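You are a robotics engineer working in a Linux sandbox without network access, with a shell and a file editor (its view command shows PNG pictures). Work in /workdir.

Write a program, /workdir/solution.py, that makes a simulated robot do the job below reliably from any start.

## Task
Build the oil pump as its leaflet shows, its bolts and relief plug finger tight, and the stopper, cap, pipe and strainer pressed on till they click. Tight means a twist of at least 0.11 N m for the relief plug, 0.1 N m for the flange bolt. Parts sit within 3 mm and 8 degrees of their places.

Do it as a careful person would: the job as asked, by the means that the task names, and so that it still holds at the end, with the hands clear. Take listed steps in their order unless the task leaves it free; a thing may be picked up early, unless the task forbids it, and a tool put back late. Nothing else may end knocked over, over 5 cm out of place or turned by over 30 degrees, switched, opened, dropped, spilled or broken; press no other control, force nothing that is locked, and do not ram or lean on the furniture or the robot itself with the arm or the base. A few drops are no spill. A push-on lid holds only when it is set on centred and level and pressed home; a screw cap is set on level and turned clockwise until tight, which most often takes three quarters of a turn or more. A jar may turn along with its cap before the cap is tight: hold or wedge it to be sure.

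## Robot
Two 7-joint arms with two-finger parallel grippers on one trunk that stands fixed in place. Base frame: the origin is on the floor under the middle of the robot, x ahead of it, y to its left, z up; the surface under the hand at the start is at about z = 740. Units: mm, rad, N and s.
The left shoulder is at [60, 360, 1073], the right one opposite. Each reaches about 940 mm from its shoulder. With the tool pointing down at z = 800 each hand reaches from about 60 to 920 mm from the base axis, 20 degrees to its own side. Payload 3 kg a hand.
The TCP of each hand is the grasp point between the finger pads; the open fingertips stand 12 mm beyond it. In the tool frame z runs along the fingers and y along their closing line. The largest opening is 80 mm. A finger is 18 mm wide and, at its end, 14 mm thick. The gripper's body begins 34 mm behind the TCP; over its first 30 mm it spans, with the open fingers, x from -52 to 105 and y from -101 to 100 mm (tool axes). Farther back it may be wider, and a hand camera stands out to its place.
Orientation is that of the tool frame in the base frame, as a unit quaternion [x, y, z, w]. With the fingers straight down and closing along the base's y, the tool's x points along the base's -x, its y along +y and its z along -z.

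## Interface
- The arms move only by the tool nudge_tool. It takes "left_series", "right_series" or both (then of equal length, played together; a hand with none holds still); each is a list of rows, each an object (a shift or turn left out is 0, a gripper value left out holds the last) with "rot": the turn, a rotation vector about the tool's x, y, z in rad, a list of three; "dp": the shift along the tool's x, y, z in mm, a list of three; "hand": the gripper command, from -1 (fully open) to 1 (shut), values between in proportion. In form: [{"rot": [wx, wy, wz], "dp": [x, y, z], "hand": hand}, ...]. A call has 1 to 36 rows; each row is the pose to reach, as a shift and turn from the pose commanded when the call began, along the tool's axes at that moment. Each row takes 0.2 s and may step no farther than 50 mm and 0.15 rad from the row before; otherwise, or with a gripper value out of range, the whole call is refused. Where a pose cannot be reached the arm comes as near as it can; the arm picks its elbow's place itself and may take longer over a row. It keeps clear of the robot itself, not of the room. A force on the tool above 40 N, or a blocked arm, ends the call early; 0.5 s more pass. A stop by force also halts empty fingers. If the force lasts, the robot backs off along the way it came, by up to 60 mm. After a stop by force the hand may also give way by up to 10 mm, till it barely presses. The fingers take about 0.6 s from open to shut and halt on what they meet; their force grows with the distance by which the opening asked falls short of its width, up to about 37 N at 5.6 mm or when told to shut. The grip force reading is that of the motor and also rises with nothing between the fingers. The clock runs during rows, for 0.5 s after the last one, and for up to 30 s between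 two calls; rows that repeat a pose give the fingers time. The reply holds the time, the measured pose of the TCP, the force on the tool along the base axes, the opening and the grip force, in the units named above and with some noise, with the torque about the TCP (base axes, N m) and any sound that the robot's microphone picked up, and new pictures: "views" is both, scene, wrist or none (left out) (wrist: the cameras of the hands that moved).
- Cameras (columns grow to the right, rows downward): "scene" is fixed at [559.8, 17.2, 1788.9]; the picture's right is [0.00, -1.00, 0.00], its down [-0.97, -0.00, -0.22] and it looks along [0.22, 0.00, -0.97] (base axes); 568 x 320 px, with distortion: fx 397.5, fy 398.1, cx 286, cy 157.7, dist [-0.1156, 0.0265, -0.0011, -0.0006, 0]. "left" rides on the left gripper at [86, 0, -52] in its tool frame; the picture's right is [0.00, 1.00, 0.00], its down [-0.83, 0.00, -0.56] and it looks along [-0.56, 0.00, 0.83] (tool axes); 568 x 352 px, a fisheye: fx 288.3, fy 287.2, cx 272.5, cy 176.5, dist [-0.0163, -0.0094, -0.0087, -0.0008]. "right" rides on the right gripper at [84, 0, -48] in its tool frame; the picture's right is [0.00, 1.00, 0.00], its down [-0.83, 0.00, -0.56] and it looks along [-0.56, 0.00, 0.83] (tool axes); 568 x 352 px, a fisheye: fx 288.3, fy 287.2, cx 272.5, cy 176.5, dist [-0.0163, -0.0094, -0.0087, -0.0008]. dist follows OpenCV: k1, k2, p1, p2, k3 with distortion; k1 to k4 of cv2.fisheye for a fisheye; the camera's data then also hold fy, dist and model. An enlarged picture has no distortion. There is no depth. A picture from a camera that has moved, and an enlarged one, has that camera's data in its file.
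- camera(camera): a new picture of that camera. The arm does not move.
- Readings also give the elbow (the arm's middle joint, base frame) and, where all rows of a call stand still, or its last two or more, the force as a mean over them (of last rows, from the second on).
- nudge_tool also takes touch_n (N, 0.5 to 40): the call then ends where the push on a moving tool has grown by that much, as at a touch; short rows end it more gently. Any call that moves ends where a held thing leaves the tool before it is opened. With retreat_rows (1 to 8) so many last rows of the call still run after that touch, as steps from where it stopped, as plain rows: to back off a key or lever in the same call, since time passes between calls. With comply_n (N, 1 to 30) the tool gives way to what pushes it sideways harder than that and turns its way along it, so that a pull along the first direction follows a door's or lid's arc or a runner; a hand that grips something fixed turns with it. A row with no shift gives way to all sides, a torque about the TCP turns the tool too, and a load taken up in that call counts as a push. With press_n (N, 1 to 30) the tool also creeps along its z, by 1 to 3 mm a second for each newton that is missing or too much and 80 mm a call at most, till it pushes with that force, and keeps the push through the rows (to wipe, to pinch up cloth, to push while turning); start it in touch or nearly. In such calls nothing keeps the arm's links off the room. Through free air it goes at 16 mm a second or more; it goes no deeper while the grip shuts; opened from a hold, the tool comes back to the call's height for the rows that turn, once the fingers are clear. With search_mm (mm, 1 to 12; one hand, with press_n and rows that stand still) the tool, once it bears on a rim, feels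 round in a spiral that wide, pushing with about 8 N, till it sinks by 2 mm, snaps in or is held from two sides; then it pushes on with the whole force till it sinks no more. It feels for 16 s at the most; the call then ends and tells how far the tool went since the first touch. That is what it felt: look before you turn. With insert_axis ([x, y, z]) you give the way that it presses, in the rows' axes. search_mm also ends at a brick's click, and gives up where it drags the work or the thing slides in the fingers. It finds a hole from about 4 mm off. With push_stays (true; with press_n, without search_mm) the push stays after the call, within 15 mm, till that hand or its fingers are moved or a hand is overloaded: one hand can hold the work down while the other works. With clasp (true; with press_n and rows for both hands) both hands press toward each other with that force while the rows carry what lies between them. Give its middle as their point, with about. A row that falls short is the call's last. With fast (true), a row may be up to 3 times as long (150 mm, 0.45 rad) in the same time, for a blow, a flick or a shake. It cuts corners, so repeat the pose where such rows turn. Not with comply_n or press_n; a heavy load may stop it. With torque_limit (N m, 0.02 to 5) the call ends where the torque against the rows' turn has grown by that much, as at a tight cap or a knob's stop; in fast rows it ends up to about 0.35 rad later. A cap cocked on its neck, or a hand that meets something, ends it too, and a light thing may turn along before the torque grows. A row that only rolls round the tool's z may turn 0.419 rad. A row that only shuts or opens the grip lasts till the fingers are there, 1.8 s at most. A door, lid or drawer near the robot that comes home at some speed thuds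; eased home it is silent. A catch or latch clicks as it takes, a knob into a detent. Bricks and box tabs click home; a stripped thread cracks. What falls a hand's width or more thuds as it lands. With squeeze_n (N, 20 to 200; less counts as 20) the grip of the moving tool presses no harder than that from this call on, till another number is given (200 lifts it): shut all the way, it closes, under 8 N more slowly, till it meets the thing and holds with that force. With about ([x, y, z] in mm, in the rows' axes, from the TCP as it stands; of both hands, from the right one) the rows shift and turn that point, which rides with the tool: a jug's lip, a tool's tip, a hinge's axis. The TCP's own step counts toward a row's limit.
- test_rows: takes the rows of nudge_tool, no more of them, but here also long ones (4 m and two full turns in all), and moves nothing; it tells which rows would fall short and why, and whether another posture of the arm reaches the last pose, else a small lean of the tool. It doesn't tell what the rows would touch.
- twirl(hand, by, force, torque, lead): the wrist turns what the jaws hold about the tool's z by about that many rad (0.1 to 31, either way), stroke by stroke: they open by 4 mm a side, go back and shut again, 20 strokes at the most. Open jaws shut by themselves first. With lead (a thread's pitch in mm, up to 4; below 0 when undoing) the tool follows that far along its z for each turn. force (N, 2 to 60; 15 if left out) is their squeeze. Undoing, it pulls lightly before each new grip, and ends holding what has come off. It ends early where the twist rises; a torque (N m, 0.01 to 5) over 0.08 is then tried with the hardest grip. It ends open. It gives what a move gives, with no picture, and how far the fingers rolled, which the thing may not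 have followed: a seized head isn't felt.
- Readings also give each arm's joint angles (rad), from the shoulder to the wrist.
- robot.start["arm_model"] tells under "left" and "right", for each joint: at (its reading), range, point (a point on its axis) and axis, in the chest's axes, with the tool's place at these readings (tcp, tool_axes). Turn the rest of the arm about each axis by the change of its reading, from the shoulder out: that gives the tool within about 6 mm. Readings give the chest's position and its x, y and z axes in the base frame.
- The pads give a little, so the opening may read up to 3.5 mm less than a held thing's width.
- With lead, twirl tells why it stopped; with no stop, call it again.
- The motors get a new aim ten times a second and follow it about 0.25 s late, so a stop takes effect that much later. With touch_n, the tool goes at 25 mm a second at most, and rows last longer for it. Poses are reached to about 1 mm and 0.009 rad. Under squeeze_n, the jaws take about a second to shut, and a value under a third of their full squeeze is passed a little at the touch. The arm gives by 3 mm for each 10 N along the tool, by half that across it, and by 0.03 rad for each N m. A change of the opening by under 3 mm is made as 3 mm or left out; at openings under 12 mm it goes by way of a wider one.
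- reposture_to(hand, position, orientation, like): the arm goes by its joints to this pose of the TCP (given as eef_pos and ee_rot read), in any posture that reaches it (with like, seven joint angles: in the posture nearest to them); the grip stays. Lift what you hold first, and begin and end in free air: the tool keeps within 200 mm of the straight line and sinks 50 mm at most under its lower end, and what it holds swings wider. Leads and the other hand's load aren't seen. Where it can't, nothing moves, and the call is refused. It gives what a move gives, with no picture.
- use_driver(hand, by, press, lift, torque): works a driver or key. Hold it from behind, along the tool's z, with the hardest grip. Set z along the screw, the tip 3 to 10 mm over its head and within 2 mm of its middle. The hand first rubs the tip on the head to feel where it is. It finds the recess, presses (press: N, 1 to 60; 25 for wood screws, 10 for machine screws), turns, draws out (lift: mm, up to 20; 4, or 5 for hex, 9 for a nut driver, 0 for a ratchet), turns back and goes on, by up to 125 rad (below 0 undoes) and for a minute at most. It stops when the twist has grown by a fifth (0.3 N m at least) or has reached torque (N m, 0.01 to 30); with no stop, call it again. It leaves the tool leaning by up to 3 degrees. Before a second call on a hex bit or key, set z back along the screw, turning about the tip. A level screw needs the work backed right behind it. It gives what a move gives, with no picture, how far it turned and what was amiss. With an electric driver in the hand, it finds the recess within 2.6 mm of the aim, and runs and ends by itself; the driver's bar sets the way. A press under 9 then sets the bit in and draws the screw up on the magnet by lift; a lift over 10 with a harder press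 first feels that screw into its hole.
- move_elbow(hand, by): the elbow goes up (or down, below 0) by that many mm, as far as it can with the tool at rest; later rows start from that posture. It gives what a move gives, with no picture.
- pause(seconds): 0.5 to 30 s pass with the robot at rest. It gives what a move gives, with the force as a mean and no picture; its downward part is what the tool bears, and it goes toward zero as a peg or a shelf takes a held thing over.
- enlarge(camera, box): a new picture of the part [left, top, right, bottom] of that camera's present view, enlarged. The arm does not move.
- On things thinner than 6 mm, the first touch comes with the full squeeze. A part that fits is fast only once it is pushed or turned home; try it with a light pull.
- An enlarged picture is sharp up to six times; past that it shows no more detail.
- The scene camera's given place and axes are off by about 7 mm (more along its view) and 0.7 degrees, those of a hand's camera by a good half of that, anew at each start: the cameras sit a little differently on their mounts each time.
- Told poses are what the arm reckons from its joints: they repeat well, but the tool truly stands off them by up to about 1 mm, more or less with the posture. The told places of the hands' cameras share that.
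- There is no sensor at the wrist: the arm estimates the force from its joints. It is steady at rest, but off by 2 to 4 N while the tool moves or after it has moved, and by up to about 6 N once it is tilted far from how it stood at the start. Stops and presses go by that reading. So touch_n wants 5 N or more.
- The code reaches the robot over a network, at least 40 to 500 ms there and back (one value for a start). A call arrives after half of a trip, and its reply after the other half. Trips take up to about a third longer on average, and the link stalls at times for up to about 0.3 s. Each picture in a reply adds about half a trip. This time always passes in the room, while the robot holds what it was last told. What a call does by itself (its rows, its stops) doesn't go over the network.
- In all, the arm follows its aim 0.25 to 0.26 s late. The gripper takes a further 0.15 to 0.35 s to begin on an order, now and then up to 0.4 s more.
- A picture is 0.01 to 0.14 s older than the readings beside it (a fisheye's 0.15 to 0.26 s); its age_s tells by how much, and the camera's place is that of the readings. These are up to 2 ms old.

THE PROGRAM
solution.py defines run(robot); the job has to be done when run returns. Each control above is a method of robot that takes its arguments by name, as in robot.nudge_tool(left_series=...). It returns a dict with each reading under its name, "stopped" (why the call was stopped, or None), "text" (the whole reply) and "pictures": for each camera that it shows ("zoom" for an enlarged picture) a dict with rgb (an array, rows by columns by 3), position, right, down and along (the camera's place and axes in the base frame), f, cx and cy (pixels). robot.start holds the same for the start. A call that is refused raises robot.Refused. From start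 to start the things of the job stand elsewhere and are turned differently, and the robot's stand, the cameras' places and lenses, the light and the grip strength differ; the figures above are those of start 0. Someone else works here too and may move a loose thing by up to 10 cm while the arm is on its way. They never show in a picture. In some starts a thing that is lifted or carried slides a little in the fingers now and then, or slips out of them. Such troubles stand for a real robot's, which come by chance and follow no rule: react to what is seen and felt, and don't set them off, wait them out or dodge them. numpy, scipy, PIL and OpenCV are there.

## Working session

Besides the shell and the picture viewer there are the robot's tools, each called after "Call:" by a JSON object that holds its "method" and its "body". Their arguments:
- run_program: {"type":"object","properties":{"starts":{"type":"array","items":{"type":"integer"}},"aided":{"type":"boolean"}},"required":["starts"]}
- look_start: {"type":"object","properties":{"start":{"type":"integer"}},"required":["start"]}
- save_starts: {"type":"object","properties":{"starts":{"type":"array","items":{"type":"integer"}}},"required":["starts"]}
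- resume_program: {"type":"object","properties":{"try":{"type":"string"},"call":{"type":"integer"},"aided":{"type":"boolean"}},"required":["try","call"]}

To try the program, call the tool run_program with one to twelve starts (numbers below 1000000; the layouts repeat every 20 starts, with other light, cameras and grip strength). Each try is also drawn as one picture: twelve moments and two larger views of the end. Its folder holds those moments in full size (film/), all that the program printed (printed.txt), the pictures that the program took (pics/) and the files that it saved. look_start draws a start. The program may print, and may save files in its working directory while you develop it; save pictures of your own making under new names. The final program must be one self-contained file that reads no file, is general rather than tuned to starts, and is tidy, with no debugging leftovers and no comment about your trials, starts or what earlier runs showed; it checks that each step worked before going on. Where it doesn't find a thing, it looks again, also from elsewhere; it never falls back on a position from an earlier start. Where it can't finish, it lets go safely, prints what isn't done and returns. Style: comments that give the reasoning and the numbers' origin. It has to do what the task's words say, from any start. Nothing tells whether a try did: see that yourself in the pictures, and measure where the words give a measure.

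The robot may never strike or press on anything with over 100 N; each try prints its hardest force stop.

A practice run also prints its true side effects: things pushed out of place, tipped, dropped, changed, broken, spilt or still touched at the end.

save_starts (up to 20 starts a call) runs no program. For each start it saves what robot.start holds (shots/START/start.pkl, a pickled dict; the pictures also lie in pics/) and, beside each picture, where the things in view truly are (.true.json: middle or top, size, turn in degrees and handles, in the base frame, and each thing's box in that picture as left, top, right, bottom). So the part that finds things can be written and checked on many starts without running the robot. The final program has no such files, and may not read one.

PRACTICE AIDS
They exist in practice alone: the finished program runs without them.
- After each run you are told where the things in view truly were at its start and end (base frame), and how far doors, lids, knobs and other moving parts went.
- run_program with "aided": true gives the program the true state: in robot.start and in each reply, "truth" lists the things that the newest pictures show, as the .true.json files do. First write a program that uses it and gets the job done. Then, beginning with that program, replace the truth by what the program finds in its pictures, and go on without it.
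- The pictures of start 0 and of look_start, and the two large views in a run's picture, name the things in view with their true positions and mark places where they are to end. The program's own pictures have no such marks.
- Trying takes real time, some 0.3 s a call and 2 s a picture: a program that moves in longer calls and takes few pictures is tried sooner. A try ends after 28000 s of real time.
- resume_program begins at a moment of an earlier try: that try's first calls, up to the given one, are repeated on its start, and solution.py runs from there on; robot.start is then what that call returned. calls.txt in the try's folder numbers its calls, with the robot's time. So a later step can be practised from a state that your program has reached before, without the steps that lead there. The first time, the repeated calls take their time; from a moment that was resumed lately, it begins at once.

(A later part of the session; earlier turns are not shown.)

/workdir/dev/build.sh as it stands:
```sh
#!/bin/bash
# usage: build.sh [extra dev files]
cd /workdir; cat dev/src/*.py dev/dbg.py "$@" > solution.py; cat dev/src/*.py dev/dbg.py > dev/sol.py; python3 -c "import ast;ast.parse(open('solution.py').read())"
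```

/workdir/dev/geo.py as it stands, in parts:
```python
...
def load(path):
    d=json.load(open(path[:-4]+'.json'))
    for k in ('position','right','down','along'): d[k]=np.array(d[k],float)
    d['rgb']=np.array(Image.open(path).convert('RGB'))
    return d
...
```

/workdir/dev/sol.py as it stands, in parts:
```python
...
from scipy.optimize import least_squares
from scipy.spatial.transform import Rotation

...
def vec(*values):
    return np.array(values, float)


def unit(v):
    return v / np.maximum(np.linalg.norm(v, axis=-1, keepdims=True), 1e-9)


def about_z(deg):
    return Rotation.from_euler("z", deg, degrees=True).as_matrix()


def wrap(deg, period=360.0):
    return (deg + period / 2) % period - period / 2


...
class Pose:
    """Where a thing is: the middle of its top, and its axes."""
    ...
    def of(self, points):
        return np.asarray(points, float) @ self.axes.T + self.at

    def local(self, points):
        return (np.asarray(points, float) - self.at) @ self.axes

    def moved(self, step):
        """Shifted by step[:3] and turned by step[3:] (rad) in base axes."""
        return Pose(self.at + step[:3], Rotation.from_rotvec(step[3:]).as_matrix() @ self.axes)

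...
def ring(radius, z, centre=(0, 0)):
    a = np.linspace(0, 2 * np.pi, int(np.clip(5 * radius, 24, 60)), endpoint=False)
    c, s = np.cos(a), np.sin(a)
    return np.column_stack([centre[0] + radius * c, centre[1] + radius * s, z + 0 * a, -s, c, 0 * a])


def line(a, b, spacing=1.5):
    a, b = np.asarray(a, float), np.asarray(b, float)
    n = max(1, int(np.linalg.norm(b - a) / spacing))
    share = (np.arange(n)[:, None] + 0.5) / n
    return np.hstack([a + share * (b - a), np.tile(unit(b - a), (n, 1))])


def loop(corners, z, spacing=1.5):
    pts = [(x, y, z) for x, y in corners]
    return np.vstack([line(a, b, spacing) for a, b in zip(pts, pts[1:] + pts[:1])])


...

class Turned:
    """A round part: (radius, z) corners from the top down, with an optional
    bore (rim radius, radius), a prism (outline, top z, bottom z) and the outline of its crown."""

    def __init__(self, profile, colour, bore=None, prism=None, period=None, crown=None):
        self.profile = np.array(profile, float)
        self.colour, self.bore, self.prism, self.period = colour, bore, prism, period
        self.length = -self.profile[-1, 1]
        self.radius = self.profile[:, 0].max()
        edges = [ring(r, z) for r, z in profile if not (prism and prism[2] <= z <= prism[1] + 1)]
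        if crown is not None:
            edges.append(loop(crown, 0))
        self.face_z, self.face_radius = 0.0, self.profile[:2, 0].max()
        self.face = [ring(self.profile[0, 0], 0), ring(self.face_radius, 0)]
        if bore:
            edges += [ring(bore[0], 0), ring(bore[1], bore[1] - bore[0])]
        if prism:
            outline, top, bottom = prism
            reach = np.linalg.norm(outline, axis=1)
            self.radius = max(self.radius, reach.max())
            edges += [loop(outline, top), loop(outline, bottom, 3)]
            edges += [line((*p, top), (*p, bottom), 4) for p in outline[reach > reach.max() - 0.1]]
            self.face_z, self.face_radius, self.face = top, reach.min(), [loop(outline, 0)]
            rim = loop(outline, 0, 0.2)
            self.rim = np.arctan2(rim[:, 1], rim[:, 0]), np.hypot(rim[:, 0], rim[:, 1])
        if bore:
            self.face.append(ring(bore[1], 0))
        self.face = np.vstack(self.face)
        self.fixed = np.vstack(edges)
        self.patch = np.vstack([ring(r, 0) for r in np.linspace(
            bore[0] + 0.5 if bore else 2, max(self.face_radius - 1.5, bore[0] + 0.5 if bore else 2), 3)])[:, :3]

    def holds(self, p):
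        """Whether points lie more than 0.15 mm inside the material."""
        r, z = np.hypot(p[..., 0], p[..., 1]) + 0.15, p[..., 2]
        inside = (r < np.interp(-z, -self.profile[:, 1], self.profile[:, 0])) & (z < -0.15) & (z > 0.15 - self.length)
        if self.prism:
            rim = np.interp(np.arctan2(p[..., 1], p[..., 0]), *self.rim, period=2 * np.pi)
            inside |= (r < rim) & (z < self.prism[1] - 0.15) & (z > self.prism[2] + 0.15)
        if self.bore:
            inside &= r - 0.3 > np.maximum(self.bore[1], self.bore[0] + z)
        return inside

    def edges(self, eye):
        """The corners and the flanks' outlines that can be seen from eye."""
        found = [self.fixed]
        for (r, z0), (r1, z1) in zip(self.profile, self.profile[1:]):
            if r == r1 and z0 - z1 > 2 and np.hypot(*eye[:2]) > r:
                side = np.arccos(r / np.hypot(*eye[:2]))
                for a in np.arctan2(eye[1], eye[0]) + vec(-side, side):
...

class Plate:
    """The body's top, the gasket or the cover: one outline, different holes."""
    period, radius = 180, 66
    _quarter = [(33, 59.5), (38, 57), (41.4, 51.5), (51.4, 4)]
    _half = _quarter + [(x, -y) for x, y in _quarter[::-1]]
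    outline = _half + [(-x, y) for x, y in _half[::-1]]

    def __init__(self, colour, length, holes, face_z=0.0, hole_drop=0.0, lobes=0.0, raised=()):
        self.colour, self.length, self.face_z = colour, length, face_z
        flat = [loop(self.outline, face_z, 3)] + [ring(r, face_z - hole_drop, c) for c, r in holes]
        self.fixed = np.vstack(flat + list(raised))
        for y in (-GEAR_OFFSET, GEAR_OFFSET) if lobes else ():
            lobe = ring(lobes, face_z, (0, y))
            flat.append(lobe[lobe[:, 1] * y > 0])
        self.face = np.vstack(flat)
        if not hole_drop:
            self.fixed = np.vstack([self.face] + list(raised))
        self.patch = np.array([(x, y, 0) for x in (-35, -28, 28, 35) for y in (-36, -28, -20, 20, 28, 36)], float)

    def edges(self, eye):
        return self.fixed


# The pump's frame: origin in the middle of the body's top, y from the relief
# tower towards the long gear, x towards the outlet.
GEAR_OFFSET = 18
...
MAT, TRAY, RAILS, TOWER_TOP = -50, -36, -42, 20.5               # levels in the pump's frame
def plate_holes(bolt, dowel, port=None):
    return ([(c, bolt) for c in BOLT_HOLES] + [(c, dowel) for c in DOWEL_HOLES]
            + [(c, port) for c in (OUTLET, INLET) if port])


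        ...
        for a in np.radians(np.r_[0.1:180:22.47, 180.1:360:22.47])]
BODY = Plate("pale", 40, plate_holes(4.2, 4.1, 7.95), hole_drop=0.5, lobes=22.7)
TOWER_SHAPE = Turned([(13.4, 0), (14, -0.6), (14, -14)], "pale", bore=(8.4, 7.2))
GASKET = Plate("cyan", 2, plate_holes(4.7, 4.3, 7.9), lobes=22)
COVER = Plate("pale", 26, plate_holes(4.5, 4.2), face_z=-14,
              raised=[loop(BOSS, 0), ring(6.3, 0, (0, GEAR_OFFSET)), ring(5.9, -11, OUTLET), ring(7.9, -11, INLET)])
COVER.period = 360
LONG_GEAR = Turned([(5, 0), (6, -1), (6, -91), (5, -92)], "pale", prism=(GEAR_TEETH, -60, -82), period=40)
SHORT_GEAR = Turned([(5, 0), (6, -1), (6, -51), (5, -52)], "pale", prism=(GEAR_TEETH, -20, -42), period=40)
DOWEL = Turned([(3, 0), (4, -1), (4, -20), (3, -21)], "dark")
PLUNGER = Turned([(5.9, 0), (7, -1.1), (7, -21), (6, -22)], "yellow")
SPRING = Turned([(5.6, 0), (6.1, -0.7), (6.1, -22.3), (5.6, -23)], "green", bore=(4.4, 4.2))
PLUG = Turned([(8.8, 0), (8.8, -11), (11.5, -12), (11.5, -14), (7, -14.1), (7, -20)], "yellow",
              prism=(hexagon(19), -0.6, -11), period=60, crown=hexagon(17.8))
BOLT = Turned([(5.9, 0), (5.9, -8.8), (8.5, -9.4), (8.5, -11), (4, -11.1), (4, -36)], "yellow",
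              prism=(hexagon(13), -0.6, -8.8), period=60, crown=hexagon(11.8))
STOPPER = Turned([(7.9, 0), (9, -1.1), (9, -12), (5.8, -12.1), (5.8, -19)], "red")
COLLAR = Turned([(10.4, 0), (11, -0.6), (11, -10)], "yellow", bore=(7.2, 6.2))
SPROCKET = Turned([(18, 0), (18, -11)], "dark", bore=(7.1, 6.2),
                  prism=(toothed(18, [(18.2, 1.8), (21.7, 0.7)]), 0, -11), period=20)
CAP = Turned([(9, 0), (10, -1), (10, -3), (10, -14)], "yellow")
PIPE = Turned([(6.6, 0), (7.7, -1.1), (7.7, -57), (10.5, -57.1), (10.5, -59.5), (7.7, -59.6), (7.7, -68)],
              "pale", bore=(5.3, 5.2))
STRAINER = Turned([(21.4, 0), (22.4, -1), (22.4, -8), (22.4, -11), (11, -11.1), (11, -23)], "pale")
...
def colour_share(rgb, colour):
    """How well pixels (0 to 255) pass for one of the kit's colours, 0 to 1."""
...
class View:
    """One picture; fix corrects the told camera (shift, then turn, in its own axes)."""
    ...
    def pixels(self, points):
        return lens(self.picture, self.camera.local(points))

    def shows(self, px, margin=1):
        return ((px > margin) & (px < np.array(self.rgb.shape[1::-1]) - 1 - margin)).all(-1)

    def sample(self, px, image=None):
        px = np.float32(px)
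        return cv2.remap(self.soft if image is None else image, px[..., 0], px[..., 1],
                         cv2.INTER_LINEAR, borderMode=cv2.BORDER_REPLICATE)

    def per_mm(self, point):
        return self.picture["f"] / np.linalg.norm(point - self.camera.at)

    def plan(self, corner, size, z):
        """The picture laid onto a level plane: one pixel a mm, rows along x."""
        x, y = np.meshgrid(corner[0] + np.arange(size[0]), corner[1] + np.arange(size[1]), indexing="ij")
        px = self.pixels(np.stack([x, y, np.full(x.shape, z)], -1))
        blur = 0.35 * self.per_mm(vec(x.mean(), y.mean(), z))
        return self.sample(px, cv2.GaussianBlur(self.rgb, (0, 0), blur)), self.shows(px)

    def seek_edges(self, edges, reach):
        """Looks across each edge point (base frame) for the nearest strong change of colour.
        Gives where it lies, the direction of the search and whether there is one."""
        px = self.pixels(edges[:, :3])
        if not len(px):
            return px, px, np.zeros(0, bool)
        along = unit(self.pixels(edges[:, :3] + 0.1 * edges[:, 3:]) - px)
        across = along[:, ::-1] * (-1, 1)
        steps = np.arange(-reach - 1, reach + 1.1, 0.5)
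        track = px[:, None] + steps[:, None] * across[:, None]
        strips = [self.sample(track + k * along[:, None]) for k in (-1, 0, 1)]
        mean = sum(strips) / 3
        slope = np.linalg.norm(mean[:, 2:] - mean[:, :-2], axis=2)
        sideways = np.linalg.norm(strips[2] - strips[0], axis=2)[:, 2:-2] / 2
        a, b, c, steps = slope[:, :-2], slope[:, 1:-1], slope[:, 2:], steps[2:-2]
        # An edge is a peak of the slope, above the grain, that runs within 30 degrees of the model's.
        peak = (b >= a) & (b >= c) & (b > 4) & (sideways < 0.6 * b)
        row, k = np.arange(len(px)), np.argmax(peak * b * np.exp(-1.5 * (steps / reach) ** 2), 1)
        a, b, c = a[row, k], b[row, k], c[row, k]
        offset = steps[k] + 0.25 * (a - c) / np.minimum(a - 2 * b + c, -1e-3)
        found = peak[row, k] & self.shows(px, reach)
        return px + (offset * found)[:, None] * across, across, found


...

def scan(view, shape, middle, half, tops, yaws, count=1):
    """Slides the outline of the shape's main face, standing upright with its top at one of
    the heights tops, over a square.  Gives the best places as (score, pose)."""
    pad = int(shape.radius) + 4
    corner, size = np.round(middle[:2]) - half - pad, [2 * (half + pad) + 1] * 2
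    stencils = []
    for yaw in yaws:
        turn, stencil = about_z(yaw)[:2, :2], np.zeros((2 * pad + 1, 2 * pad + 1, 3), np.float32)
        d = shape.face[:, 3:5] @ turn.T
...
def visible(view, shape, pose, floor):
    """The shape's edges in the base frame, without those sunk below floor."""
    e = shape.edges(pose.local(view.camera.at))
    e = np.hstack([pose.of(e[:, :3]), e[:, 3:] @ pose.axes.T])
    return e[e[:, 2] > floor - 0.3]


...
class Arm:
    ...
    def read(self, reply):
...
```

View /workdir/m0.png

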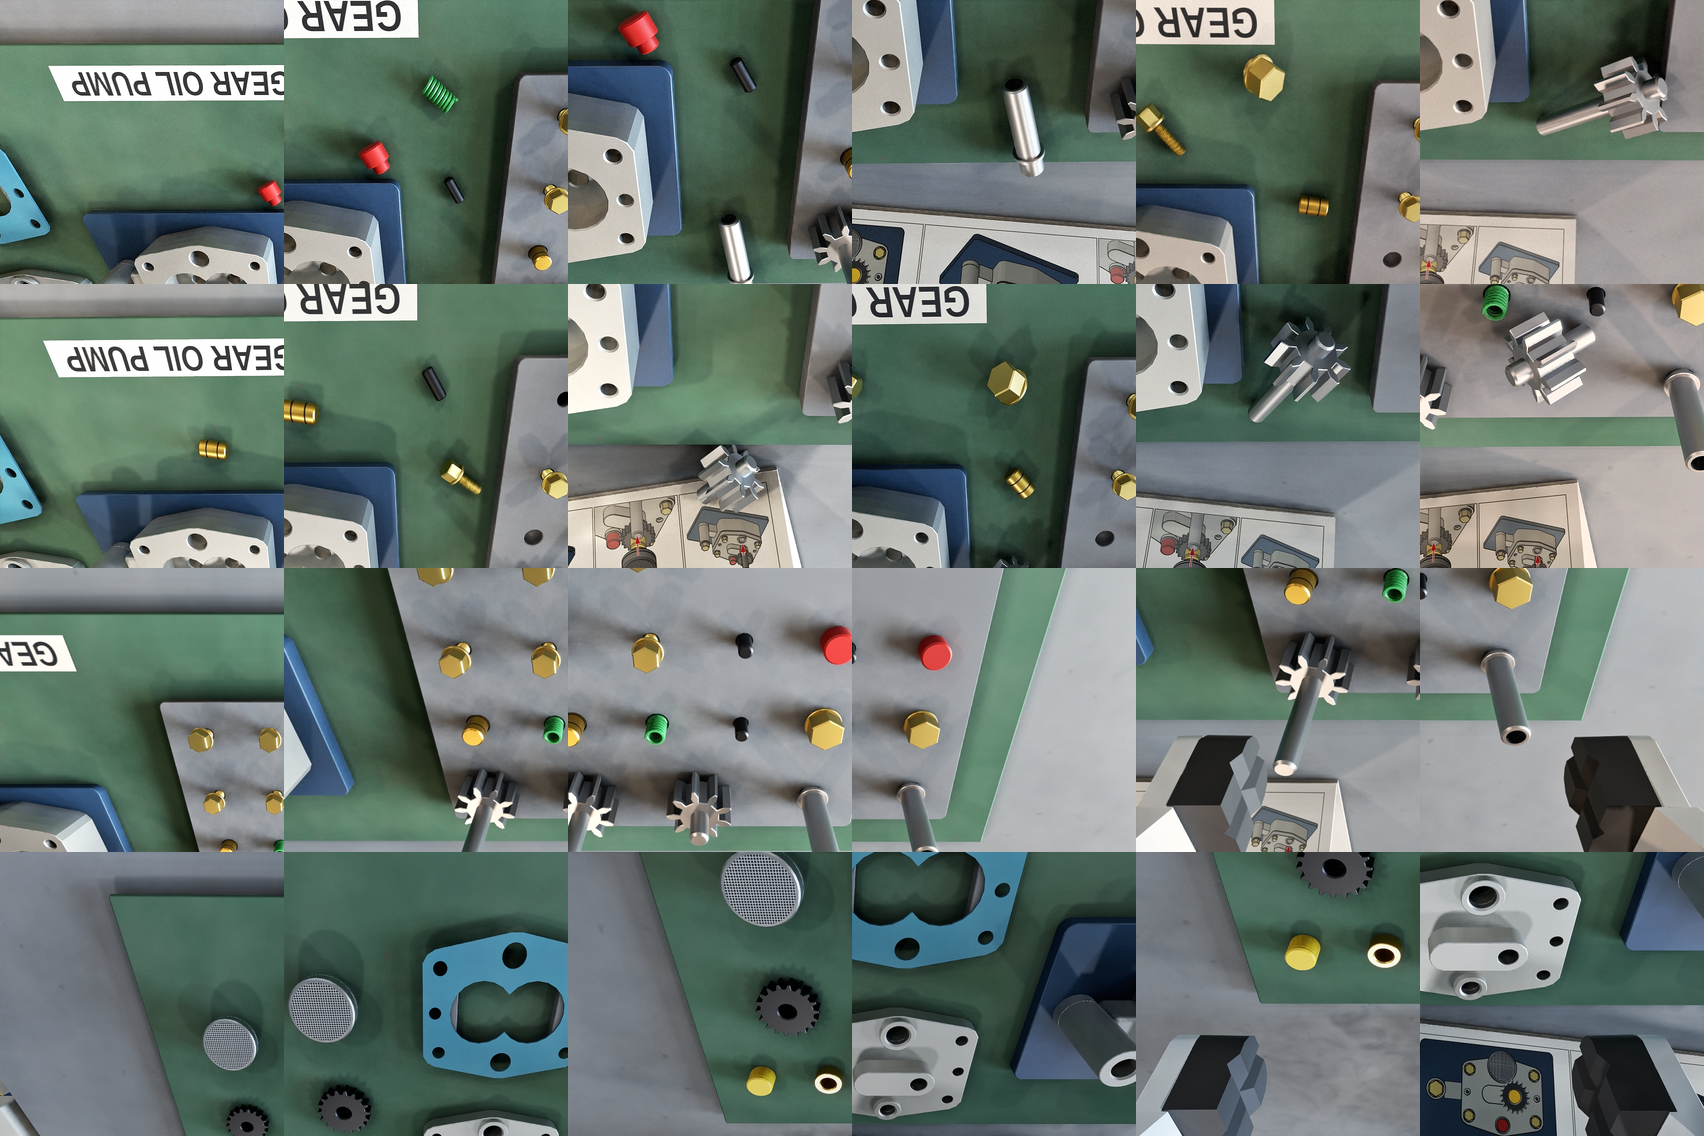

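```bash
cd /workdir && cp -r dev/src dev/src_old && python3 - <<'EOF'
import re
p='dev/src/b_shapes.py'; s=open(p).read()
a=s.index('class Turned:'); b=s.index('    def holds(self, p):')
s=s[:a]+'''class Turned:
    """A round part: (radius, z) corners from the top down, with an optional
    bore (rim radius, radius), a prism (outline, top z, bottom z) and the outline of its crown."""

    def __init__(self, profile, colour, bore=None, prism=None, period=None, crown=None):
        self.profile = np.array(profile, float)
        self.colour, self.bore, self.prism, self.period = colour, bore, prism, period
        self.length = -self.profile[-1, 1]
        corners = list(profile)
        edges = [ring(r, z) for r, z in profile if not (prism and prism[2] <= z <= prism[1] + 1)]
        if crown is not None:
            edges.append(loop(crown, 0))
        if bore:
            edges += [ring(bore[0], 0), ring(bore[1], bore[1] - bore[0])]
        if prism:
            outline, top, bottom = prism
            reach = np.linalg.norm(outline, axis=1)
            corners += [(reach.max(), top), (reach.max(), bottom)]
            edges += [loop(outline, top), loop(outline, bottom, 3)]
            edges += [line((*p, top), (*p, bottom), 4) for p in outline[reach > reach.max() - 0.1]]
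            rim = loop(outline, 0, 0.2)
            self.rim = np.arctan2(rim[:, 1], rim[:, 0]), np.hypot(rim[:, 0], rim[:, 1])
        self.corners = np.array(corners, float)
        self.radius = self.corners[:, 0].max()
        self.fixed = np.vstack(edges)
        depths = np.arange(0.5, self.length, 3)
        radii = np.interp(depths, -self.profile[:, 1], self.profile[:, 0])
        self.skin = np.vstack([self.fixed] + [ring(r, -d)[::2] for r, d in zip(radii, depths)])[:, :3]
        # Points within the material, where the pictures should show its colour.
        self.core = np.vstack([ring((r + (bore[1] if bore else 0)) / 2, -d)[::3, :3] for r, d in zip(radii, depths)])

    def leans(self):
        """The angles from upright at which it can lie on a flat: sides of its hull that are under its middle."""
        points = np.vstack([self.corners, self.corners * (-1, 1)])
        hull, found = ConvexHull(points), []
        for ends, (nx, nz, _) in zip(hull.simplices, hull.equations):
            along = (points[ends] - (0, -self.length / 2)) @ (-nz, nx)
            if nx > 0.1 and np.ptp(along) > 6 and along.min() < 4 and along.max() > -4:
                found.append(np.degrees(np.arctan2(nx, -nz)))
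        return found

'''+s[b:]
a=s.index('class Plate:'); b=s.index("# The pump's frame")
s=s[:a]+'''class Plate:
    """The body's top, the gasket or the cover: one outline, different holes."""
    radius = 66
    _quarter = [(33, 59.5), (38, 57), (41.4, 51.5), (51.4, 4)]
    _half = _quarter + [(x, -y) for x, y in _quarter[::-1]]
    outline = _half + [(-x, y) for x, y in _half[::-1]]

    def __init__(self, colour, length, holes, period=180, face_z=0.0, hole_drop=0.0, lobes=0.0, raised=()):
        self.colour, self.length, self.period = colour, length, period
        edges = [loop(self.outline, face_z, 3), *raised] + [ring(r, face_z - hole_drop, c) for c, r in holes]
        for y in (-GEAR_OFFSET, GEAR_OFFSET) if lobes else ():
            lobe = ring(lobes, face_z, (0, y))
            edges.append(lobe[lobe[:, 1] * y > 0])
        self.fixed = np.vstack(edges)
        self.core = np.array([(x, y, face_z) for x in (-35, -28, 28, 35) for y in (-36, -28, -20, 20, 28, 36)], float)
        self.skin = np.vstack([self.fixed[:, :3], self.core, loop(self.outline, -length, 6)[:, :3]])

    def leans(self):
        return []

    def edges(self, eye):
        return self.fixed


'''+s[b:]
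s=s.replace('''BODY = Plate("pale", 40, plate_holes(4.2, 4.1, 7.95), hole_drop=0.5, lobes=22.7)''','''BODY = Plate("pale", 40, plate_holes(4.2, 4.1, 7.95), hole_drop=0.5, lobes=22.7)''')
s=s.replace('COVER = Plate("pale", 26, plate_holes(4.5, 4.2), face_z=-14,','COVER = Plate("pale", 26, plate_holes(4.5, 4.2), period=360, face_z=-14,').replace('COVER.period = 360\n','')
open(p,'w').write(s)
p='dev/src/a_head.py'; s=open(p).read()
s=s.replace('from scipy.spatial.transform','from scipy.spatial import ConvexHull\nfrom scipy.spatial.transform')
s=s.replace('''def wrap(''','''def about_y(deg):
    return Rotation.from_euler("y", deg, degrees=True).as_matrix()


def wrap(''')
open(p,'w').write(s)
p='dev/src/c_vision.py'; s=open(p).read()
a=s.index('    def plan(self, corner'); b=s.index('    def seek_edges')
s=s[:a]+'''    def layers(self, corner, size, z, colour):
        """The picture laid onto a level square, one pixel a mm, rows along x: edge directions
        (as doubled angles, so that light on dark counts like dark on light) and the colour's share."""
        x, y = np.meshgrid(corner[0] + np.arange(size), corner[1] + np.arange(size), indexing="ij")
        px = self.pixels(np.stack([x, y, np.full(x.shape, z)], -1))
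        blur = 0.35 * self.per_mm(vec(x.mean(), y.mean(), z))
        plan = self.sample(px, cv2.GaussianBlur(self.rgb, (0, 0), blur))
        gx, gy = np.gradient(plan, axis=(0, 1))
        xx, yy, xy = (cv2.GaussianBlur(g.sum(2), (0, 0), 0.7) for g in (gx * gx, gy * gy, gx * gy))
        strength = xx + yy + 150            # slopes under 12 grey levels a mm count for little
        layers = np.dstack([(xx - yy) / strength, 2 * xy / strength, colour_share(plan, colour)])
        return np.float32(layers * self.shows(px)[..., None])

'''+s[b:]
a=s.index('def scan(')
s=s[:a]+'''def visible(view, shape, pose, depth):
    """The shape's edges in the base frame, down to depth below its top."""
    e = shape.edges(pose.local(view.camera.at))
    e = e[e[:, 2] > -depth - 0.3]
    return np.hstack([pose.of(e[:, :3]), e[:, 3:] @ pose.axes.T])


def scan(view, shape, poses, half, depth=np.inf, count=1):
    """Slides the shape, as it looks in each of the poses, up to half (mm) either way on the level.
    Gives the best places as (score, pose)."""
    eye, middle = view.camera.at, np.round(np.mean([p.at[:2] for p in poses], 0))
    pad = int(max(shape.radius, shape.length * 0.7)) + 16
    layers, scores = {}, []
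    for pose in poses:
        edges, core = visible(view, shape, pose, depth), pose.of(shape.core[shape.core[:, 2] > -depth])
        level = 2 * round(np.median(edges[:, 2]) / 2)
        if level not in layers:
            layers[level] = view.layers(middle - half - pad, 2 * (half + pad) + 1, level, shape.colour)

        def flat(p):
            return (eye + (p - eye) * (level - eye[2]) / (p[:, 2:] - eye[2]))[:, :2] - middle + pad

        def cells(p):
            return tuple(np.clip(np.round(p), 0, 2 * pad).astype(int).T)
        # What lies far off the level would shift against the rest as the shape slides.
        edges, core = edges[abs(edges[:, 2] - level) < 15], core[abs(core[:, 2] - level) < 15]
        at = flat(edges[:, :3])
        dx, dy = unit(flat(edges[:, :3] + 0.1 * edges[:, 3:]) - at).T
        around = at + 3 * unit(at - at.mean(0))
        stencil = np.zeros((2 * pad + 1, 2 * pad + 1, 3), np.float32)
        np.add.at(stencil, cells(at), np.column_stack([dy * dy - dx * dx, -2 * dx * dy, 0 * dx]) / len(at))
        np.add.at(stencil, cells(flat(core)), vec(0, 0, 0.5 / len(core)))
        np.add.at(stencil, cells(around[ConvexHull(around).vertices]), vec(0, 0, -0.25 / len(ConvexHull(around).vertices)))
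        scores.append(cv2.matchTemplate(layers[level], stencil, cv2.TM_CCORR))
    best, which = np.max(scores, 0), np.argmax(scores, 0)
    places = []
    for _ in range(count):
        i, j = np.unravel_index(np.argmax(best), best.shape)
        pose = poses[which[i, j]]
        places.append((best[i, j], Pose(pose.at + (i - half, j - half, 0), pose.axes)))
        cv2.circle(best, (int(j), int(i)), max(12, int(shape.radius)), -1, -1)
    return places


def fit(views, shape, pose, free, depth=np.inf, reaches=(2.0, 1.2, 0.7, 0.4)):
    """Moves the shape onto the edges of the pictures.  free lists the coordinates that may
    change (0 to 2 shifts, 3 to 5 turns); reaches are the search widths in mm.
    Gives the share of the shape's edges that the pictures bear out, and the pose."""
    basis = np.diag([1, 1, 1, *[1 / shape.radius] * 3])[list(free)]
    for reach in reaches:
        pairs = []
        for view in views:
            e = visible(view, shape, pose, depth)
            seen, across, found = view.seek_edges(e, max(1.5, reach * view.per_mm(pose.at)))
            pairs.append((view, pose.local(e[found, :3]), seen[found], across[found]))

        def misses(x):
            now = pose.moved(x @ basis)
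            return np.concatenate([((v.pixels(now.of(p)) - seen) * across).sum(1) / v.per_mm(pose.at)
                                   for v, p, seen, across in pairs] + [0.05 * x])
        pose = pose.moved(least_squares(misses, np.zeros(len(basis)), loss="cauchy", f_scale=reach / 3,
                                        max_nfev=12).x @ basis)
    return support(views, shape, pose, depth), pose


def support(views, shape, pose, depth=np.inf):
    """Share of the edges that lie within 0.3 mm (0.7 pixels at least) of one in the pictures."""
    hits = []
    for view in views:
        e = visible(view, shape, pose, depth)
        near = max(0.7, 0.3 * view.per_mm(pose.at))
        seen, _, found = view.seek_edges(e, near + 1)
        hits.append(found & (np.linalg.norm(seen - view.pixels(e[:, :3]), axis=1) < near))
    hits = np.concatenate(hits)
    return hits.mean() if len(hits) else 0.0


def tint(view, shape, pose, depth=np.inf):
    """How much of the shape's inside has its colour in the picture."""
    px = view.pixels(pose.of(shape.core[shape.core[:, 2] > -depth]))
    return (colour_share(view.sample(px[None]), shape.colour) * view.shows(px)).mean()
'''
open(p,'w').write(s)
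EOF
dev/build.sh && cat > dev/t8.py <<'EOF'
import sys,glob,pickle,time; sys.path.insert(0,'/workdir/dev')
from sol import *
K={'L0':[('long',LONG_GEAR,TRAY,82,[(835,240)]),('short',SHORT_GEAR,TRAY,42,[(835,318)]),('dowel',DOWEL,TRAY,15,[(775,344),(720,344)]),('plunger',PLUNGER,TRAY,16,[(775,240)]),
('spring',SPRING,TRAY,17,[(775,292)]),('plug',PLUG,TRAY,14,[(775,395)]),('bolt',BOLT,TRAY,25,[(720,240),(720,292),(668,240),(668,292)]),('stopper',STOPPER,TRAY,12,[(720,395)]),('pipe',PIPE,TRAY,61,[(835,395)])],
'R0':[('gasket',GASKET,RAILS,2,[(695,-168)]),('cover',COVER,MAT,26,[(835,-168)]),('collar',COLLAR,MAT,10,[(850,-272)]),('sprocket',SPROCKET,MAT,11,[(780,-295)]),('cap',CAP,MAT,14,[(850,-326)]),('strainer',STRAINER,MAT,23,[(690,-295)])]}
res={}
for r in range(37,43):
    D=pickle.load(open(f'runs/019_start{r}/data.pkl','rb'))
    for tag in K:
        d=D[tag]; vs=[View(p,d['fix']) for p in d['pics']]; pump=d['pump']
        cs=[vec(pump[0]+dx,d['y']+dy) for dx in (-115,-20,75) for dy in (-100,0,100)]
        for n,s,floor,h,homes in K[tag]:
            t=time.time()
            yaws=np.arange(0,s.period,min(s.period/4,np.degrees(2.5/s.radius))) if s.period else [0]
            jobs=[(vs[0],cs[4],150)] if s.radius>30 else [(v,c,52) for v,c in zip(vs[1:],cs)]
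            pl=sorted([(sc,p,v) for v,c,half in jobs for sc,p in scan(v,s,[Pose(vec(*c,pump[2]+floor+h),about_z(y)) for y in yaws],half,h,len(homes)+1)],key=lambda f:-f[0])[:len(homes)+5]
            T=[];F=[]
            for k,(sc,p,v) in enumerate(pl):
                su,q=fit([v],s,p,(0,1,5) if s.period else (0,1),h)
                dd=[np.hypot(*(q.at[:2]-hh)) for hh in homes]
                (T if min(dd)<4 else F).append((k,sc,su,tint(v,s,q,h),q.at[:2].round().tolist(),int(np.argmin(dd)),q.yaw))
            f=lambda o:'#%d %.2f/%.2f/%.2f'%o[:4]
            best=[max([o for o in T if o[5]==i],key=lambda o:o[2]) for i in set(o[5] for o in T)]
            w=min(best,key=lambda o:o[2]*o[3]) if best else None; b=max(F,key=lambda o:o[2]*o[3])
            res.setdefault(n,[]).append('%s%s%s | %s %s'%('' if len(best)==len(homes) else 'MISS ',f(w) if w else '',' y%.0f'%w[6] if n=='cover' else '',f(b),b[4]))
for n in res: print(n); print('   '+'\n   '.join(res[n]))
EOF
time python3 dev/t8.py
```

```text
long
   #1 0.89/0.72/0.96 | #0 0.90/0.56/0.98 [835.0, 316.0]
   #0 0.90/0.68/0.93 | #1 0.84/0.50/0.96 [835.0, 319.0]
   #1 0.88/0.70/0.99 | #0 0.90/0.58/0.99 [835.0, 318.0]
   #0 0.94/0.77/0.86 | #1 0.84/0.54/0.94 [834.0, 318.0]
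   #1 0.87/0.74/0.73 | #0 0.88/0.59/0.94 [833.0, 319.0]
   #1 0.89/0.78/0.95 | #0 0.90/0.58/0.97 [834.0, 318.0]
short
   #1 0.89/0.72/0.99 | #0 0.90/0.54/0.97 [835.0, 238.0]
   #1 0.85/0.70/0.95 | #0 0.91/0.51/0.95 [835.0, 241.0]
   #0 0.89/0.74/1.00 | #1 0.89/0.50/0.99 [835.0, 240.0]
   #1 0.85/0.74/0.92 | #0 0.94/0.60/0.89 [834.0, 240.0]
   #0 0.89/0.78/0.94 | #1 0.88/0.61/0.79 [833.0, 242.0]
   #0 0.90/0.79/0.97 | #1 0.89/0.61/0.95 [834.0, 240.0]
dowel
   #0 0.98/0.79/1.00 | #3 0.86/0.36/1.00 [826.0, 238.0]
   #3 0.86/0.65/1.00 | #2 0.87/0.40/1.00 [826.0, 241.0]
   #1 0.98/0.72/1.00 | #4 0.85/0.41/1.00 [828.0, 310.0]
   #1 0.93/0.72/1.00 | #3 0.83/0.29/1.00 [853.0, 315.0]
   #3 0.85/0.71/1.00 | #6 0.77/0.41/1.00 [829.0, 336.0]
   #1 0.97/0.81/1.00 | #5 0.85/0.41/1.00 [827.0, 310.0]
plunger
   #0 1.21/0.84/0.99 | #2 1.07/0.48/1.00 [725.0, 288.0]
   #0 1.20/0.82/0.98 | #2 1.06/0.48/1.00 [725.0, 291.0]
   #0 1.17/0.87/0.84 | #3 1.00/0.48/1.00 [671.0, 290.0]
   #0 1.17/0.88/0.97 | #4 0.96/0.48/0.95 [670.0, 236.0]
   #0 1.23/0.86/1.00 | #3 1.00/0.46/1.00 [669.0, 291.0]
   #0 1.19/0.87/0.99 | #1 1.09/0.53/1.00 [724.0, 290.0]
spring
   #0 1.19/0.75/1.00 | #5 0.51/0.15/0.79 [637.0, 250.0]
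   #0 1.16/0.71/0.98 | #2 0.61/0.20/0.02 [892.0, 414.0]
   #0 1.18/0.70/0.98 | #4 0.59/0.11/1.00 [636.0, 251.0]
   #0 1.16/0.69/0.99 | #3 0.55/0.20/0.64 [868.0, 389.0]
   #0 1.20/0.68/1.00 | #5 0.54/0.34/0.49 [762.0, 295.0]
   #0 1.17/0.70/0.99 | #1 0.69/0.18/0.00 [889.0, 411.0]
plug
   #0 1.25/0.85/1.00 | #3 0.81/0.24/0.90 [669.0, 235.0]
   #0 1.24/0.82/1.00 | #5 0.73/0.23/0.96 [725.0, 233.0]
   #0 1.29/0.80/1.00 | #1 0.86/0.23/0.97 [674.0, 290.0]
   #0 1.22/0.78/1.00 | #3 0.81/0.21/0.89 [723.0, 292.0]
   #0 1.29/0.82/1.00 | #4 0.75/0.23/1.00 [722.0, 292.0]
   #0 1.26/0.83/1.00 | #4 0.79/0.26/0.90 [723.0, 292.0]
bolt
   #2 1.01/0.77/0.92 | #5 0.81/0.31/0.92 [764.0, 389.0]
   #1 1.04/0.72/0.96 | #2 1.03/0.42/0.93 [769.0, 245.0]
   #1 1.07/0.76/0.92 | #3 1.05/0.43/0.86 [769.0, 243.0]
   #1 1.05/0.59/0.92 | #2 1.01/0.39/0.93 [768.0, 243.0]
   #2 0.99/0.76/0.92 | #1 1.00/0.41/0.94 [768.0, 245.0]
   #1 1.04/0.71/0.96 | #2 0.98/0.41/0.95 [768.0, 243.0]
stopper
   #0 1.28/0.88/1.00 | #1 1.01/0.23/1.00 [717.0, 390.0]
   #0 1.26/0.92/1.00 | #1 0.98/0.22/1.00 [716.0, 393.0]
   #0 1.31/0.90/1.00 | #2 0.70/0.43/0.02 [895.0, 416.0]
   #0 1.26/0.90/1.00 | #1 1.00/0.19/1.00 [716.0, 391.0]
   #0 1.30/0.90/1.00 | #2 0.68/0.42/0.00 [893.0, 417.0]
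   #0 1.26/0.92/1.00 | #2 0.71/0.48/0.02 [893.0, 412.0]
pipe
   #0 1.02/0.65/0.97 | #2 0.82/0.26/0.93 [865.0, 226.0]
   #0 1.03/0.62/0.94 | #3 0.73/0.24/0.92 [865.0, 229.0]
   #0 1.03/0.59/0.97 | #3 0.70/0.23/1.00 [865.0, 230.0]
   #0 1.03/0.66/0.95 | #2 0.74/0.22/0.79 [863.0, 230.0]
   #0 1.02/0.62/0.88 | #4 0.72/0.23/0.66 [863.0, 230.0]
   #0 1.06/0.64/0.97 | #2 0.80/0.23/0.92 [863.0, 228.0]
gasket
   #0 1.38/0.91/1.00 | #1 0.61/0.36/0.00 [837.0, -168.0]
   #0 1.37/0.88/1.00 | #1 0.61/0.38/0.00 [835.0, -168.0]
   #0 1.40/0.95/1.00 | #1 0.66/0.37/0.00 [837.0, -169.0]
   #0 1.38/0.82/1.00 | #1 0.62/0.39/0.00 [835.0, -167.0]
   #0 1.39/0.96/1.00 | #1 0.65/0.43/0.00 [835.0, -168.0]
   #0 1.39/0.98/1.00 | #1 0.62/0.43/0.00 [835.0, -169.0]
cover
   #0 1.02/0.71/1.00 y0 | #1 0.56/0.63/0.00 [694.0, -169.0]
   #0 1.00/0.64/1.00 y-1 | #1 0.51/0.59/0.00 [693.0, -169.0]
   #0 0.98/0.77/1.00 y-0 | #1 0.52/0.13/0.88 [720.0, -168.0]
   #0 1.04/0.67/1.00 y-1 | #1 0.57/0.59/0.00 [694.0, -169.0]
   #0 1.11/0.84/1.00 y-0 | #1 0.62/0.58/0.00 [693.0, -170.0]
   #0 1.03/0.81/1.00 y-0 | #1 0.54/0.57/0.00 [694.0, -170.0]
collar
   #1 1.22/0.76/0.77 | #2 1.10/0.30/1.00 [853.0, -328.0]
   #0 1.21/0.74/0.72 | #2 1.10/0.29/1.00 [852.0, -327.0]
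   #1 1.15/0.71/0.55 | #0 1.15/0.33/1.00 [853.0, -327.0]
   #0 1.26/0.73/0.85 | #2 1.11/0.25/0.99 [852.0, -327.0]
   #1 1.12/0.69/0.55 | #0 1.12/0.30/1.00 [853.0, -327.0]
   #1 1.11/0.77/0.50 | #0 1.12/0.30/1.00 [854.0, -328.0]
sprocket
   #0 0.63/0.65/0.99 | #1 0.53/0.08/1.00 [697.0, -147.0]
   #0 0.65/0.64/1.00 | #1 0.53/0.14/1.00 [696.0, -147.0]
   #0 0.74/0.72/0.96 | #1 0.47/0.10/0.81 [697.0, -146.0]
   #0 0.65/0.65/0.99 | #3 0.46/0.06/0.99 [826.0, -85.0]
   #0 0.68/0.66/0.99 | #1 0.54/0.08/1.00 [696.0, -147.0]
   #0 0.67/0.66/0.99 | #1 0.53/0.12/1.00 [696.0, -148.0]
cap
   #0 1.30/0.86/1.00 | #1 1.08/0.39/0.58 [848.0, -273.0]
   #0 1.28/0.83/1.00 | #2 1.03/0.45/0.55 [847.0, -272.0]
   #0 1.34/0.86/1.00 | #2 1.12/0.40/0.74 [848.0, -272.0]
   #0 1.29/0.83/1.00 | #1 1.12/0.42/0.61 [848.0, -272.0]
   #0 1.30/0.85/1.00 | #2 1.05/0.36/0.62 [847.0, -272.0]
   #0 1.29/0.90/1.00 | #2 0.97/0.38/0.39 [848.0, -273.0]
strainer
   #0 1.19/0.51/1.00 | #1 0.96/0.20/0.98 [691.0, -187.0]
   #0 1.18/0.37/1.00 | #1 0.98/0.24/0.99 [690.0, -187.0]
   #0 1.18/0.51/1.00 | #1 0.99/0.23/0.96 [691.0, -187.0]
   #0 1.22/0.41/1.00 | #1 0.93/0.20/0.89 [690.0, -187.0]
   #0 1.28/0.50/1.00 | #5 0.62/0.19/1.00 [831.0, -176.0]
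   #0 1.19/0.54/1.00 | #1 0.93/0.23/0.92 [690.0, -188.0]
real	0m49.453s
user	0m47.956s
sys	0m1.443s
```

```bash
cd /workdir && cat > dev/t9.py <<'EOF'
import sys,glob,pickle,time; sys.path.insert(0,'/workdir/dev')
from sol import *
S=dict(long=LONG_GEAR,short=SHORT_GEAR,dowel=DOWEL,plunger=PLUNGER,spring=SPRING,plug=PLUG,bolt=BOLT,stopper=STOPPER,pipe=PIPE,collar=COLLAR,cap=CAP,sprocket=SPROCKET,strainer=STRAINER)
print({n:np.round(s.leans()).tolist() for n,s in S.items()})
def resting(s,c,floor,lean,head):
    axes=about_z(head)@about_y(lean)
    p=Pose(vec(0,0,0),axes); mid=p.of((0,0,-s.length/2))
    return Pose(vec(*(c-mid[:2]),floor-p.of(s.skin)[:,2].min()),axes)
for r in range(37,43):
    D=pickle.load(open(f'runs/019_start{r}/data.pkl','rb'))
    d=D['L1']; vs=[View(p,d['fix']) for p in d['pics']]; pump=d['pump']
    cs=[vec(pump[0]+dx,d['y']+dy) for dx in (-115,-20,75) for dy in (-100,0,100)]
    lost=[t for t in d['truth'] if t['tilt']>5]
    for t in lost:
        n=[k for k in S if (k in t['name'] and not(k=='plug' and 'plunger' in t['name']))][0]; s=S[n]; t0=time.time()
        others=[np.array(o['centre']) for o in d['truth'] if o is not t]
        pl=[]
        for v,c in zip(vs[1:],cs):
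            poses=[resting(s,c,pump[2]-45,l,h) for l in s.leans() for h in np.arange(0,360,15)]
            pl+=[(sc,p,v) for sc,p in scan(v,s,poses,52,count=2)]
        mid=lambda p:p.of((0,0,-s.length/2))
        pl=sorted([f for f in pl if min(np.hypot(*(mid(f[1])-o)[:2]) for o in others)>18],key=lambda f:-f[0])[:6]
        out=[]
        for sc,p,v in pl:
            su,q=fit([v],s,p,(0,1,3,4,5))
            dd=np.hypot(*(mid(q)-t['centre'])[:2])
            out.append(('*' if dd<10 else ' ')+'%.2f/%.2f/%.2f'%(sc,su,tint(v,s,q))+(' l%.0f>%.0f'%(p.lean,q.lean) if dd<10 else ''))
        print(r,n,t['tilt'],' '.join(out),'%.0fs'%(time.time()-t0))
EOF
time python3 dev/t9.py
```

```text
{'long': [105.0, 31.0], 'short': [90.0, 31.0, 129.0], 'dowel': [90.0], 'plunger': [90.0], 'spring': [90.0], 'plug': [93.0, 53.0], 'bolt': [80.0], 'stopper': [90.0, 65.0], 'pipe': [93.0], 'collar': [90.0], 'cap': [90.0], 'sprocket': [90.0], 'strainer': [90.0, 46.0]}
37 dowel 90  0.81/0.15/0.87  0.79/0.25/0.85  0.77/0.39/1.00  0.74/0.45/0.27  0.72/0.25/0.39  0.67/0.29/0.96 1s
37 spring 90  0.70/0.37/0.82  0.69/0.38/0.89  0.67/0.37/0.96  0.65/0.38/0.67 *0.65/0.45/0.98 l90>93  0.64/0.39/0.79 1s
37 stopper 90 *1.03/0.65/1.00 l90>90  0.71/0.33/0.00  0.66/0.41/0.00  0.63/0.36/0.00  0.63/0.27/0.00  0.50/0.36/0.00 2s
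38 long 104  0.79/0.08/0.94  0.71/0.45/0.95  0.71/0.04/0.99  0.68/0.11/0.95 *0.64/0.33/1.00 l105>100  0.63/0.43/0.53 4s
38 plunger 90 *0.86/0.40/0.98 l90>92  0.76/0.10/0.70  0.62/0.12/0.48  0.59/0.46/0.00  0.56/0.19/0.12  0.55/0.20/0.16 1s
38 plug 51 *1.15/0.49/1.00 l53>47  0.88/0.36/0.76  0.63/0.19/0.58  0.56/0.18/0.48  0.55/0.33/0.00  0.53/0.19/0.00 2s
38 bolt 79 *0.88/0.36/0.98 l80>81  0.55/0.22/0.44  0.46/0.10/0.55  0.46/0.16/0.32  0.44/0.13/0.52  0.43/0.25/0.31 1s
39 short 90  0.69/0.39/0.92  0.68/0.47/0.95  0.67/0.45/0.99  0.66/0.40/0.91  0.65/0.42/0.89  0.63/0.21/0.86 4s
39 dowel 90  0.85/0.27/0.80  0.81/0.25/0.80  0.74/0.34/0.28  0.74/0.34/0.89 *0.73/0.69/1.00 l90>85  0.73/0.44/0.28 1s
39 plunger 90 *0.92/0.27/0.97 l90>92  0.58/0.20/0.00  0.54/0.25/0.01  0.49/0.13/0.00  0.48/0.21/0.08  0.46/0.24/0.04 1s
39 bolt 79 *0.83/0.55/0.74 l80>76  0.50/0.08/0.55  0.45/0.22/0.00  0.43/0.20/0.00  0.41/0.15/0.00  0.39/0.23/0.00 1s
40 dowel 90  0.83/0.14/0.80  0.80/0.26/0.93  0.72/0.27/1.00  0.68/0.43/0.28  0.67/0.20/0.94  0.66/0.18/0.82 1s
40 spring 90  0.67/0.21/0.46  0.66/0.27/0.74  0.66/0.37/0.77  0.64/0.46/0.61  0.64/0.37/0.63 *0.64/0.49/0.92 l90>90 1s
40 stopper 90 *1.05/0.53/1.00 l90>90  0.71/0.27/0.00  0.68/0.43/0.00  0.62/0.36/0.00  0.50/0.32/0.00  0.47/0.15/0.05 2s
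41 long 104  0.68/0.42/0.69  0.67/0.07/0.73  0.65/0.17/0.99 *0.62/0.24/0.80 l105>104  0.61/0.10/1.00  0.61/0.09/0.91 4s
41 plunger 90 *0.89/0.70/0.92 l90>91  0.58/0.20/0.00  0.52/0.36/0.00  0.51/0.14/0.00  0.51/0.22/0.00  0.47/0.21/0.00 1s
41 plug 51 *1.01/0.57/0.73 l53>53  0.55/0.23/0.00  0.54/0.17/0.00  0.49/0.29/0.00  0.48/0.28/0.00  0.42/0.09/0.00 2s
41 bolt 79 *0.89/0.46/0.83 l80>78  0.49/0.23/0.51  0.47/0.21/0.00  0.37/0.18/0.00  0.34/0.28/0.00  0.32/0.16/0.00 1s
42 short 127  0.71/0.41/0.98  0.68/0.46/0.95  0.66/0.45/0.97  0.63/0.25/0.94  0.61/0.11/0.97  0.61/0.09/0.95 4s
42 dowel 90  0.83/0.13/0.83  0.79/0.24/0.96  0.77/0.35/1.00  0.71/0.21/0.35  0.70/0.30/1.00  0.68/0.24/0.32 1s
42 plunger 90 *0.91/0.44/1.00 l90>92  0.71/0.34/0.70  0.58/0.23/0.43  0.57/0.33/0.00  0.56/0.16/0.10  0.53/0.22/0.16 1s
42 bolt 79 *0.80/0.45/0.85 l80>77 *0.76/0.25/0.87 l80>94  0.56/0.23/0.37  0.55/0.24/0.65  0.46/0.14/0.50  0.46/0.24/0.50 1s
real	0m39.625s
user	0m39.395s
sys	0m0.360s
```

```bash
cd /workdir && cat > dev/t10.py <<'EOF'
import sys,glob,pickle,time; sys.path.insert(0,'/workdir/dev')
from sol import *
def hsv(v,pts):
    px=v.pixels(np.array(pts,float)); c=v.sample(px[None]); h=cv2.cvtColor(c/255,cv2.COLOR_RGB2HSV)[0]
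    return '%3.0f %.2f-%.2f %.2f-%.2f'%(np.median(h[:,0]),*np.percentile(h[:,1],[20,80]),*np.percentile(h[:,2],[20,80]))
g=np.array([(x,y,0) for x in (-1,-.5,0,.5,1) for y in (-1,-.5,0,.5,1)])
print('dowel | spring | mat | tray | base | sprocket | collar')
for r in range(37,43):
    D=pickle.load(open(f'runs/019_start{r}/data.pkl','rb'))
    d=D['L0']; vs=[View(p,d['fix']) for p in d['pics']]; o=d['pump']-(780,50,802)
    e=D['R0']; ws=[View(p,e['fix']) for p in e['pics']]; o2=e['pump']-(780,50,802)
    print(r,' | '.join([hsv(vs[5],g*2+(775,344,781)+o),hsv(vs[5],SPRING.core[SPRING.core[:,2]>-15]+(775,292,783)+o),hsv(vs[4],g*18+(740,175,752)),hsv(vs[5],g*10+(745,318,766)),hsv(vs[4],g*4+(740,122,762)),hsv(ws[5],ring(13,0)[:,:3]+(780,-295,763)),hsv(ws[7],ring(9,0)[:,:3]+(850,-272,762)+o2)]))
EOF
python3 dev/t10.py
```

```text
dowel | spring | mat | tray | base | sprocket | collar
37 213 0.05-0.11 0.16-0.18 | 134 0.53-0.72 0.30-0.77 | 122 0.26-0.29 0.32-0.44 | 216 0.07-0.09 0.62-0.64 | 214 0.54-0.59 0.50-0.60 |  19 0.22-0.23 0.21-0.25 |  46 0.27-0.31 0.99-1.00
38  14 0.09-0.14 0.15-0.16 | 128 0.47-0.71 0.28-0.72 | 116 0.23-0.31 0.24-0.37 | 348 0.03-0.04 0.60-0.61 | 215 0.51-0.53 0.40-0.42 |   9 0.16-0.18 0.23-0.25 |  47 0.23-0.28 0.87-0.88
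39  11 0.05-0.06 0.25-0.25 | 131 0.54-0.71 0.38-0.77 | 126 0.25-0.26 0.39-0.46 | 217 0.03-0.04 0.64-0.66 | 213 0.54-0.57 0.46-0.51 |   7 0.06-0.07 0.34-0.40 |  77 0.00-0.00 1.00-1.00
40  13 0.08-0.11 0.17-0.17 | 134 0.48-0.77 0.24-0.80 | 129 0.27-0.37 0.20-0.41 | 216 0.04-0.05 0.65-0.67 | 213 0.56-0.57 0.45-0.48 |  20 0.19-0.22 0.19-0.22 |  48 0.31-0.35 0.97-0.97
41 226 0.06-0.09 0.18-0.19 | 136 0.56-0.79 0.20-0.59 | 141 0.29-0.31 0.25-0.34 | 213 0.11-0.13 0.50-0.51 | 214 0.62-0.64 0.34-0.37 | 239 0.04-0.05 0.28-0.32 |  61 0.07-0.09 0.97-0.98
42  15 0.13-0.15 0.25-0.26 | 130 0.44-0.73 0.26-0.79 | 108 0.23-0.31 0.29-0.45 |  10 0.04-0.05 0.66-0.67 | 213 0.50-0.51 0.46-0.49 |  24 0.09-0.11 0.25-0.28 |  60 0.15-0.16 1.00-1.00
```

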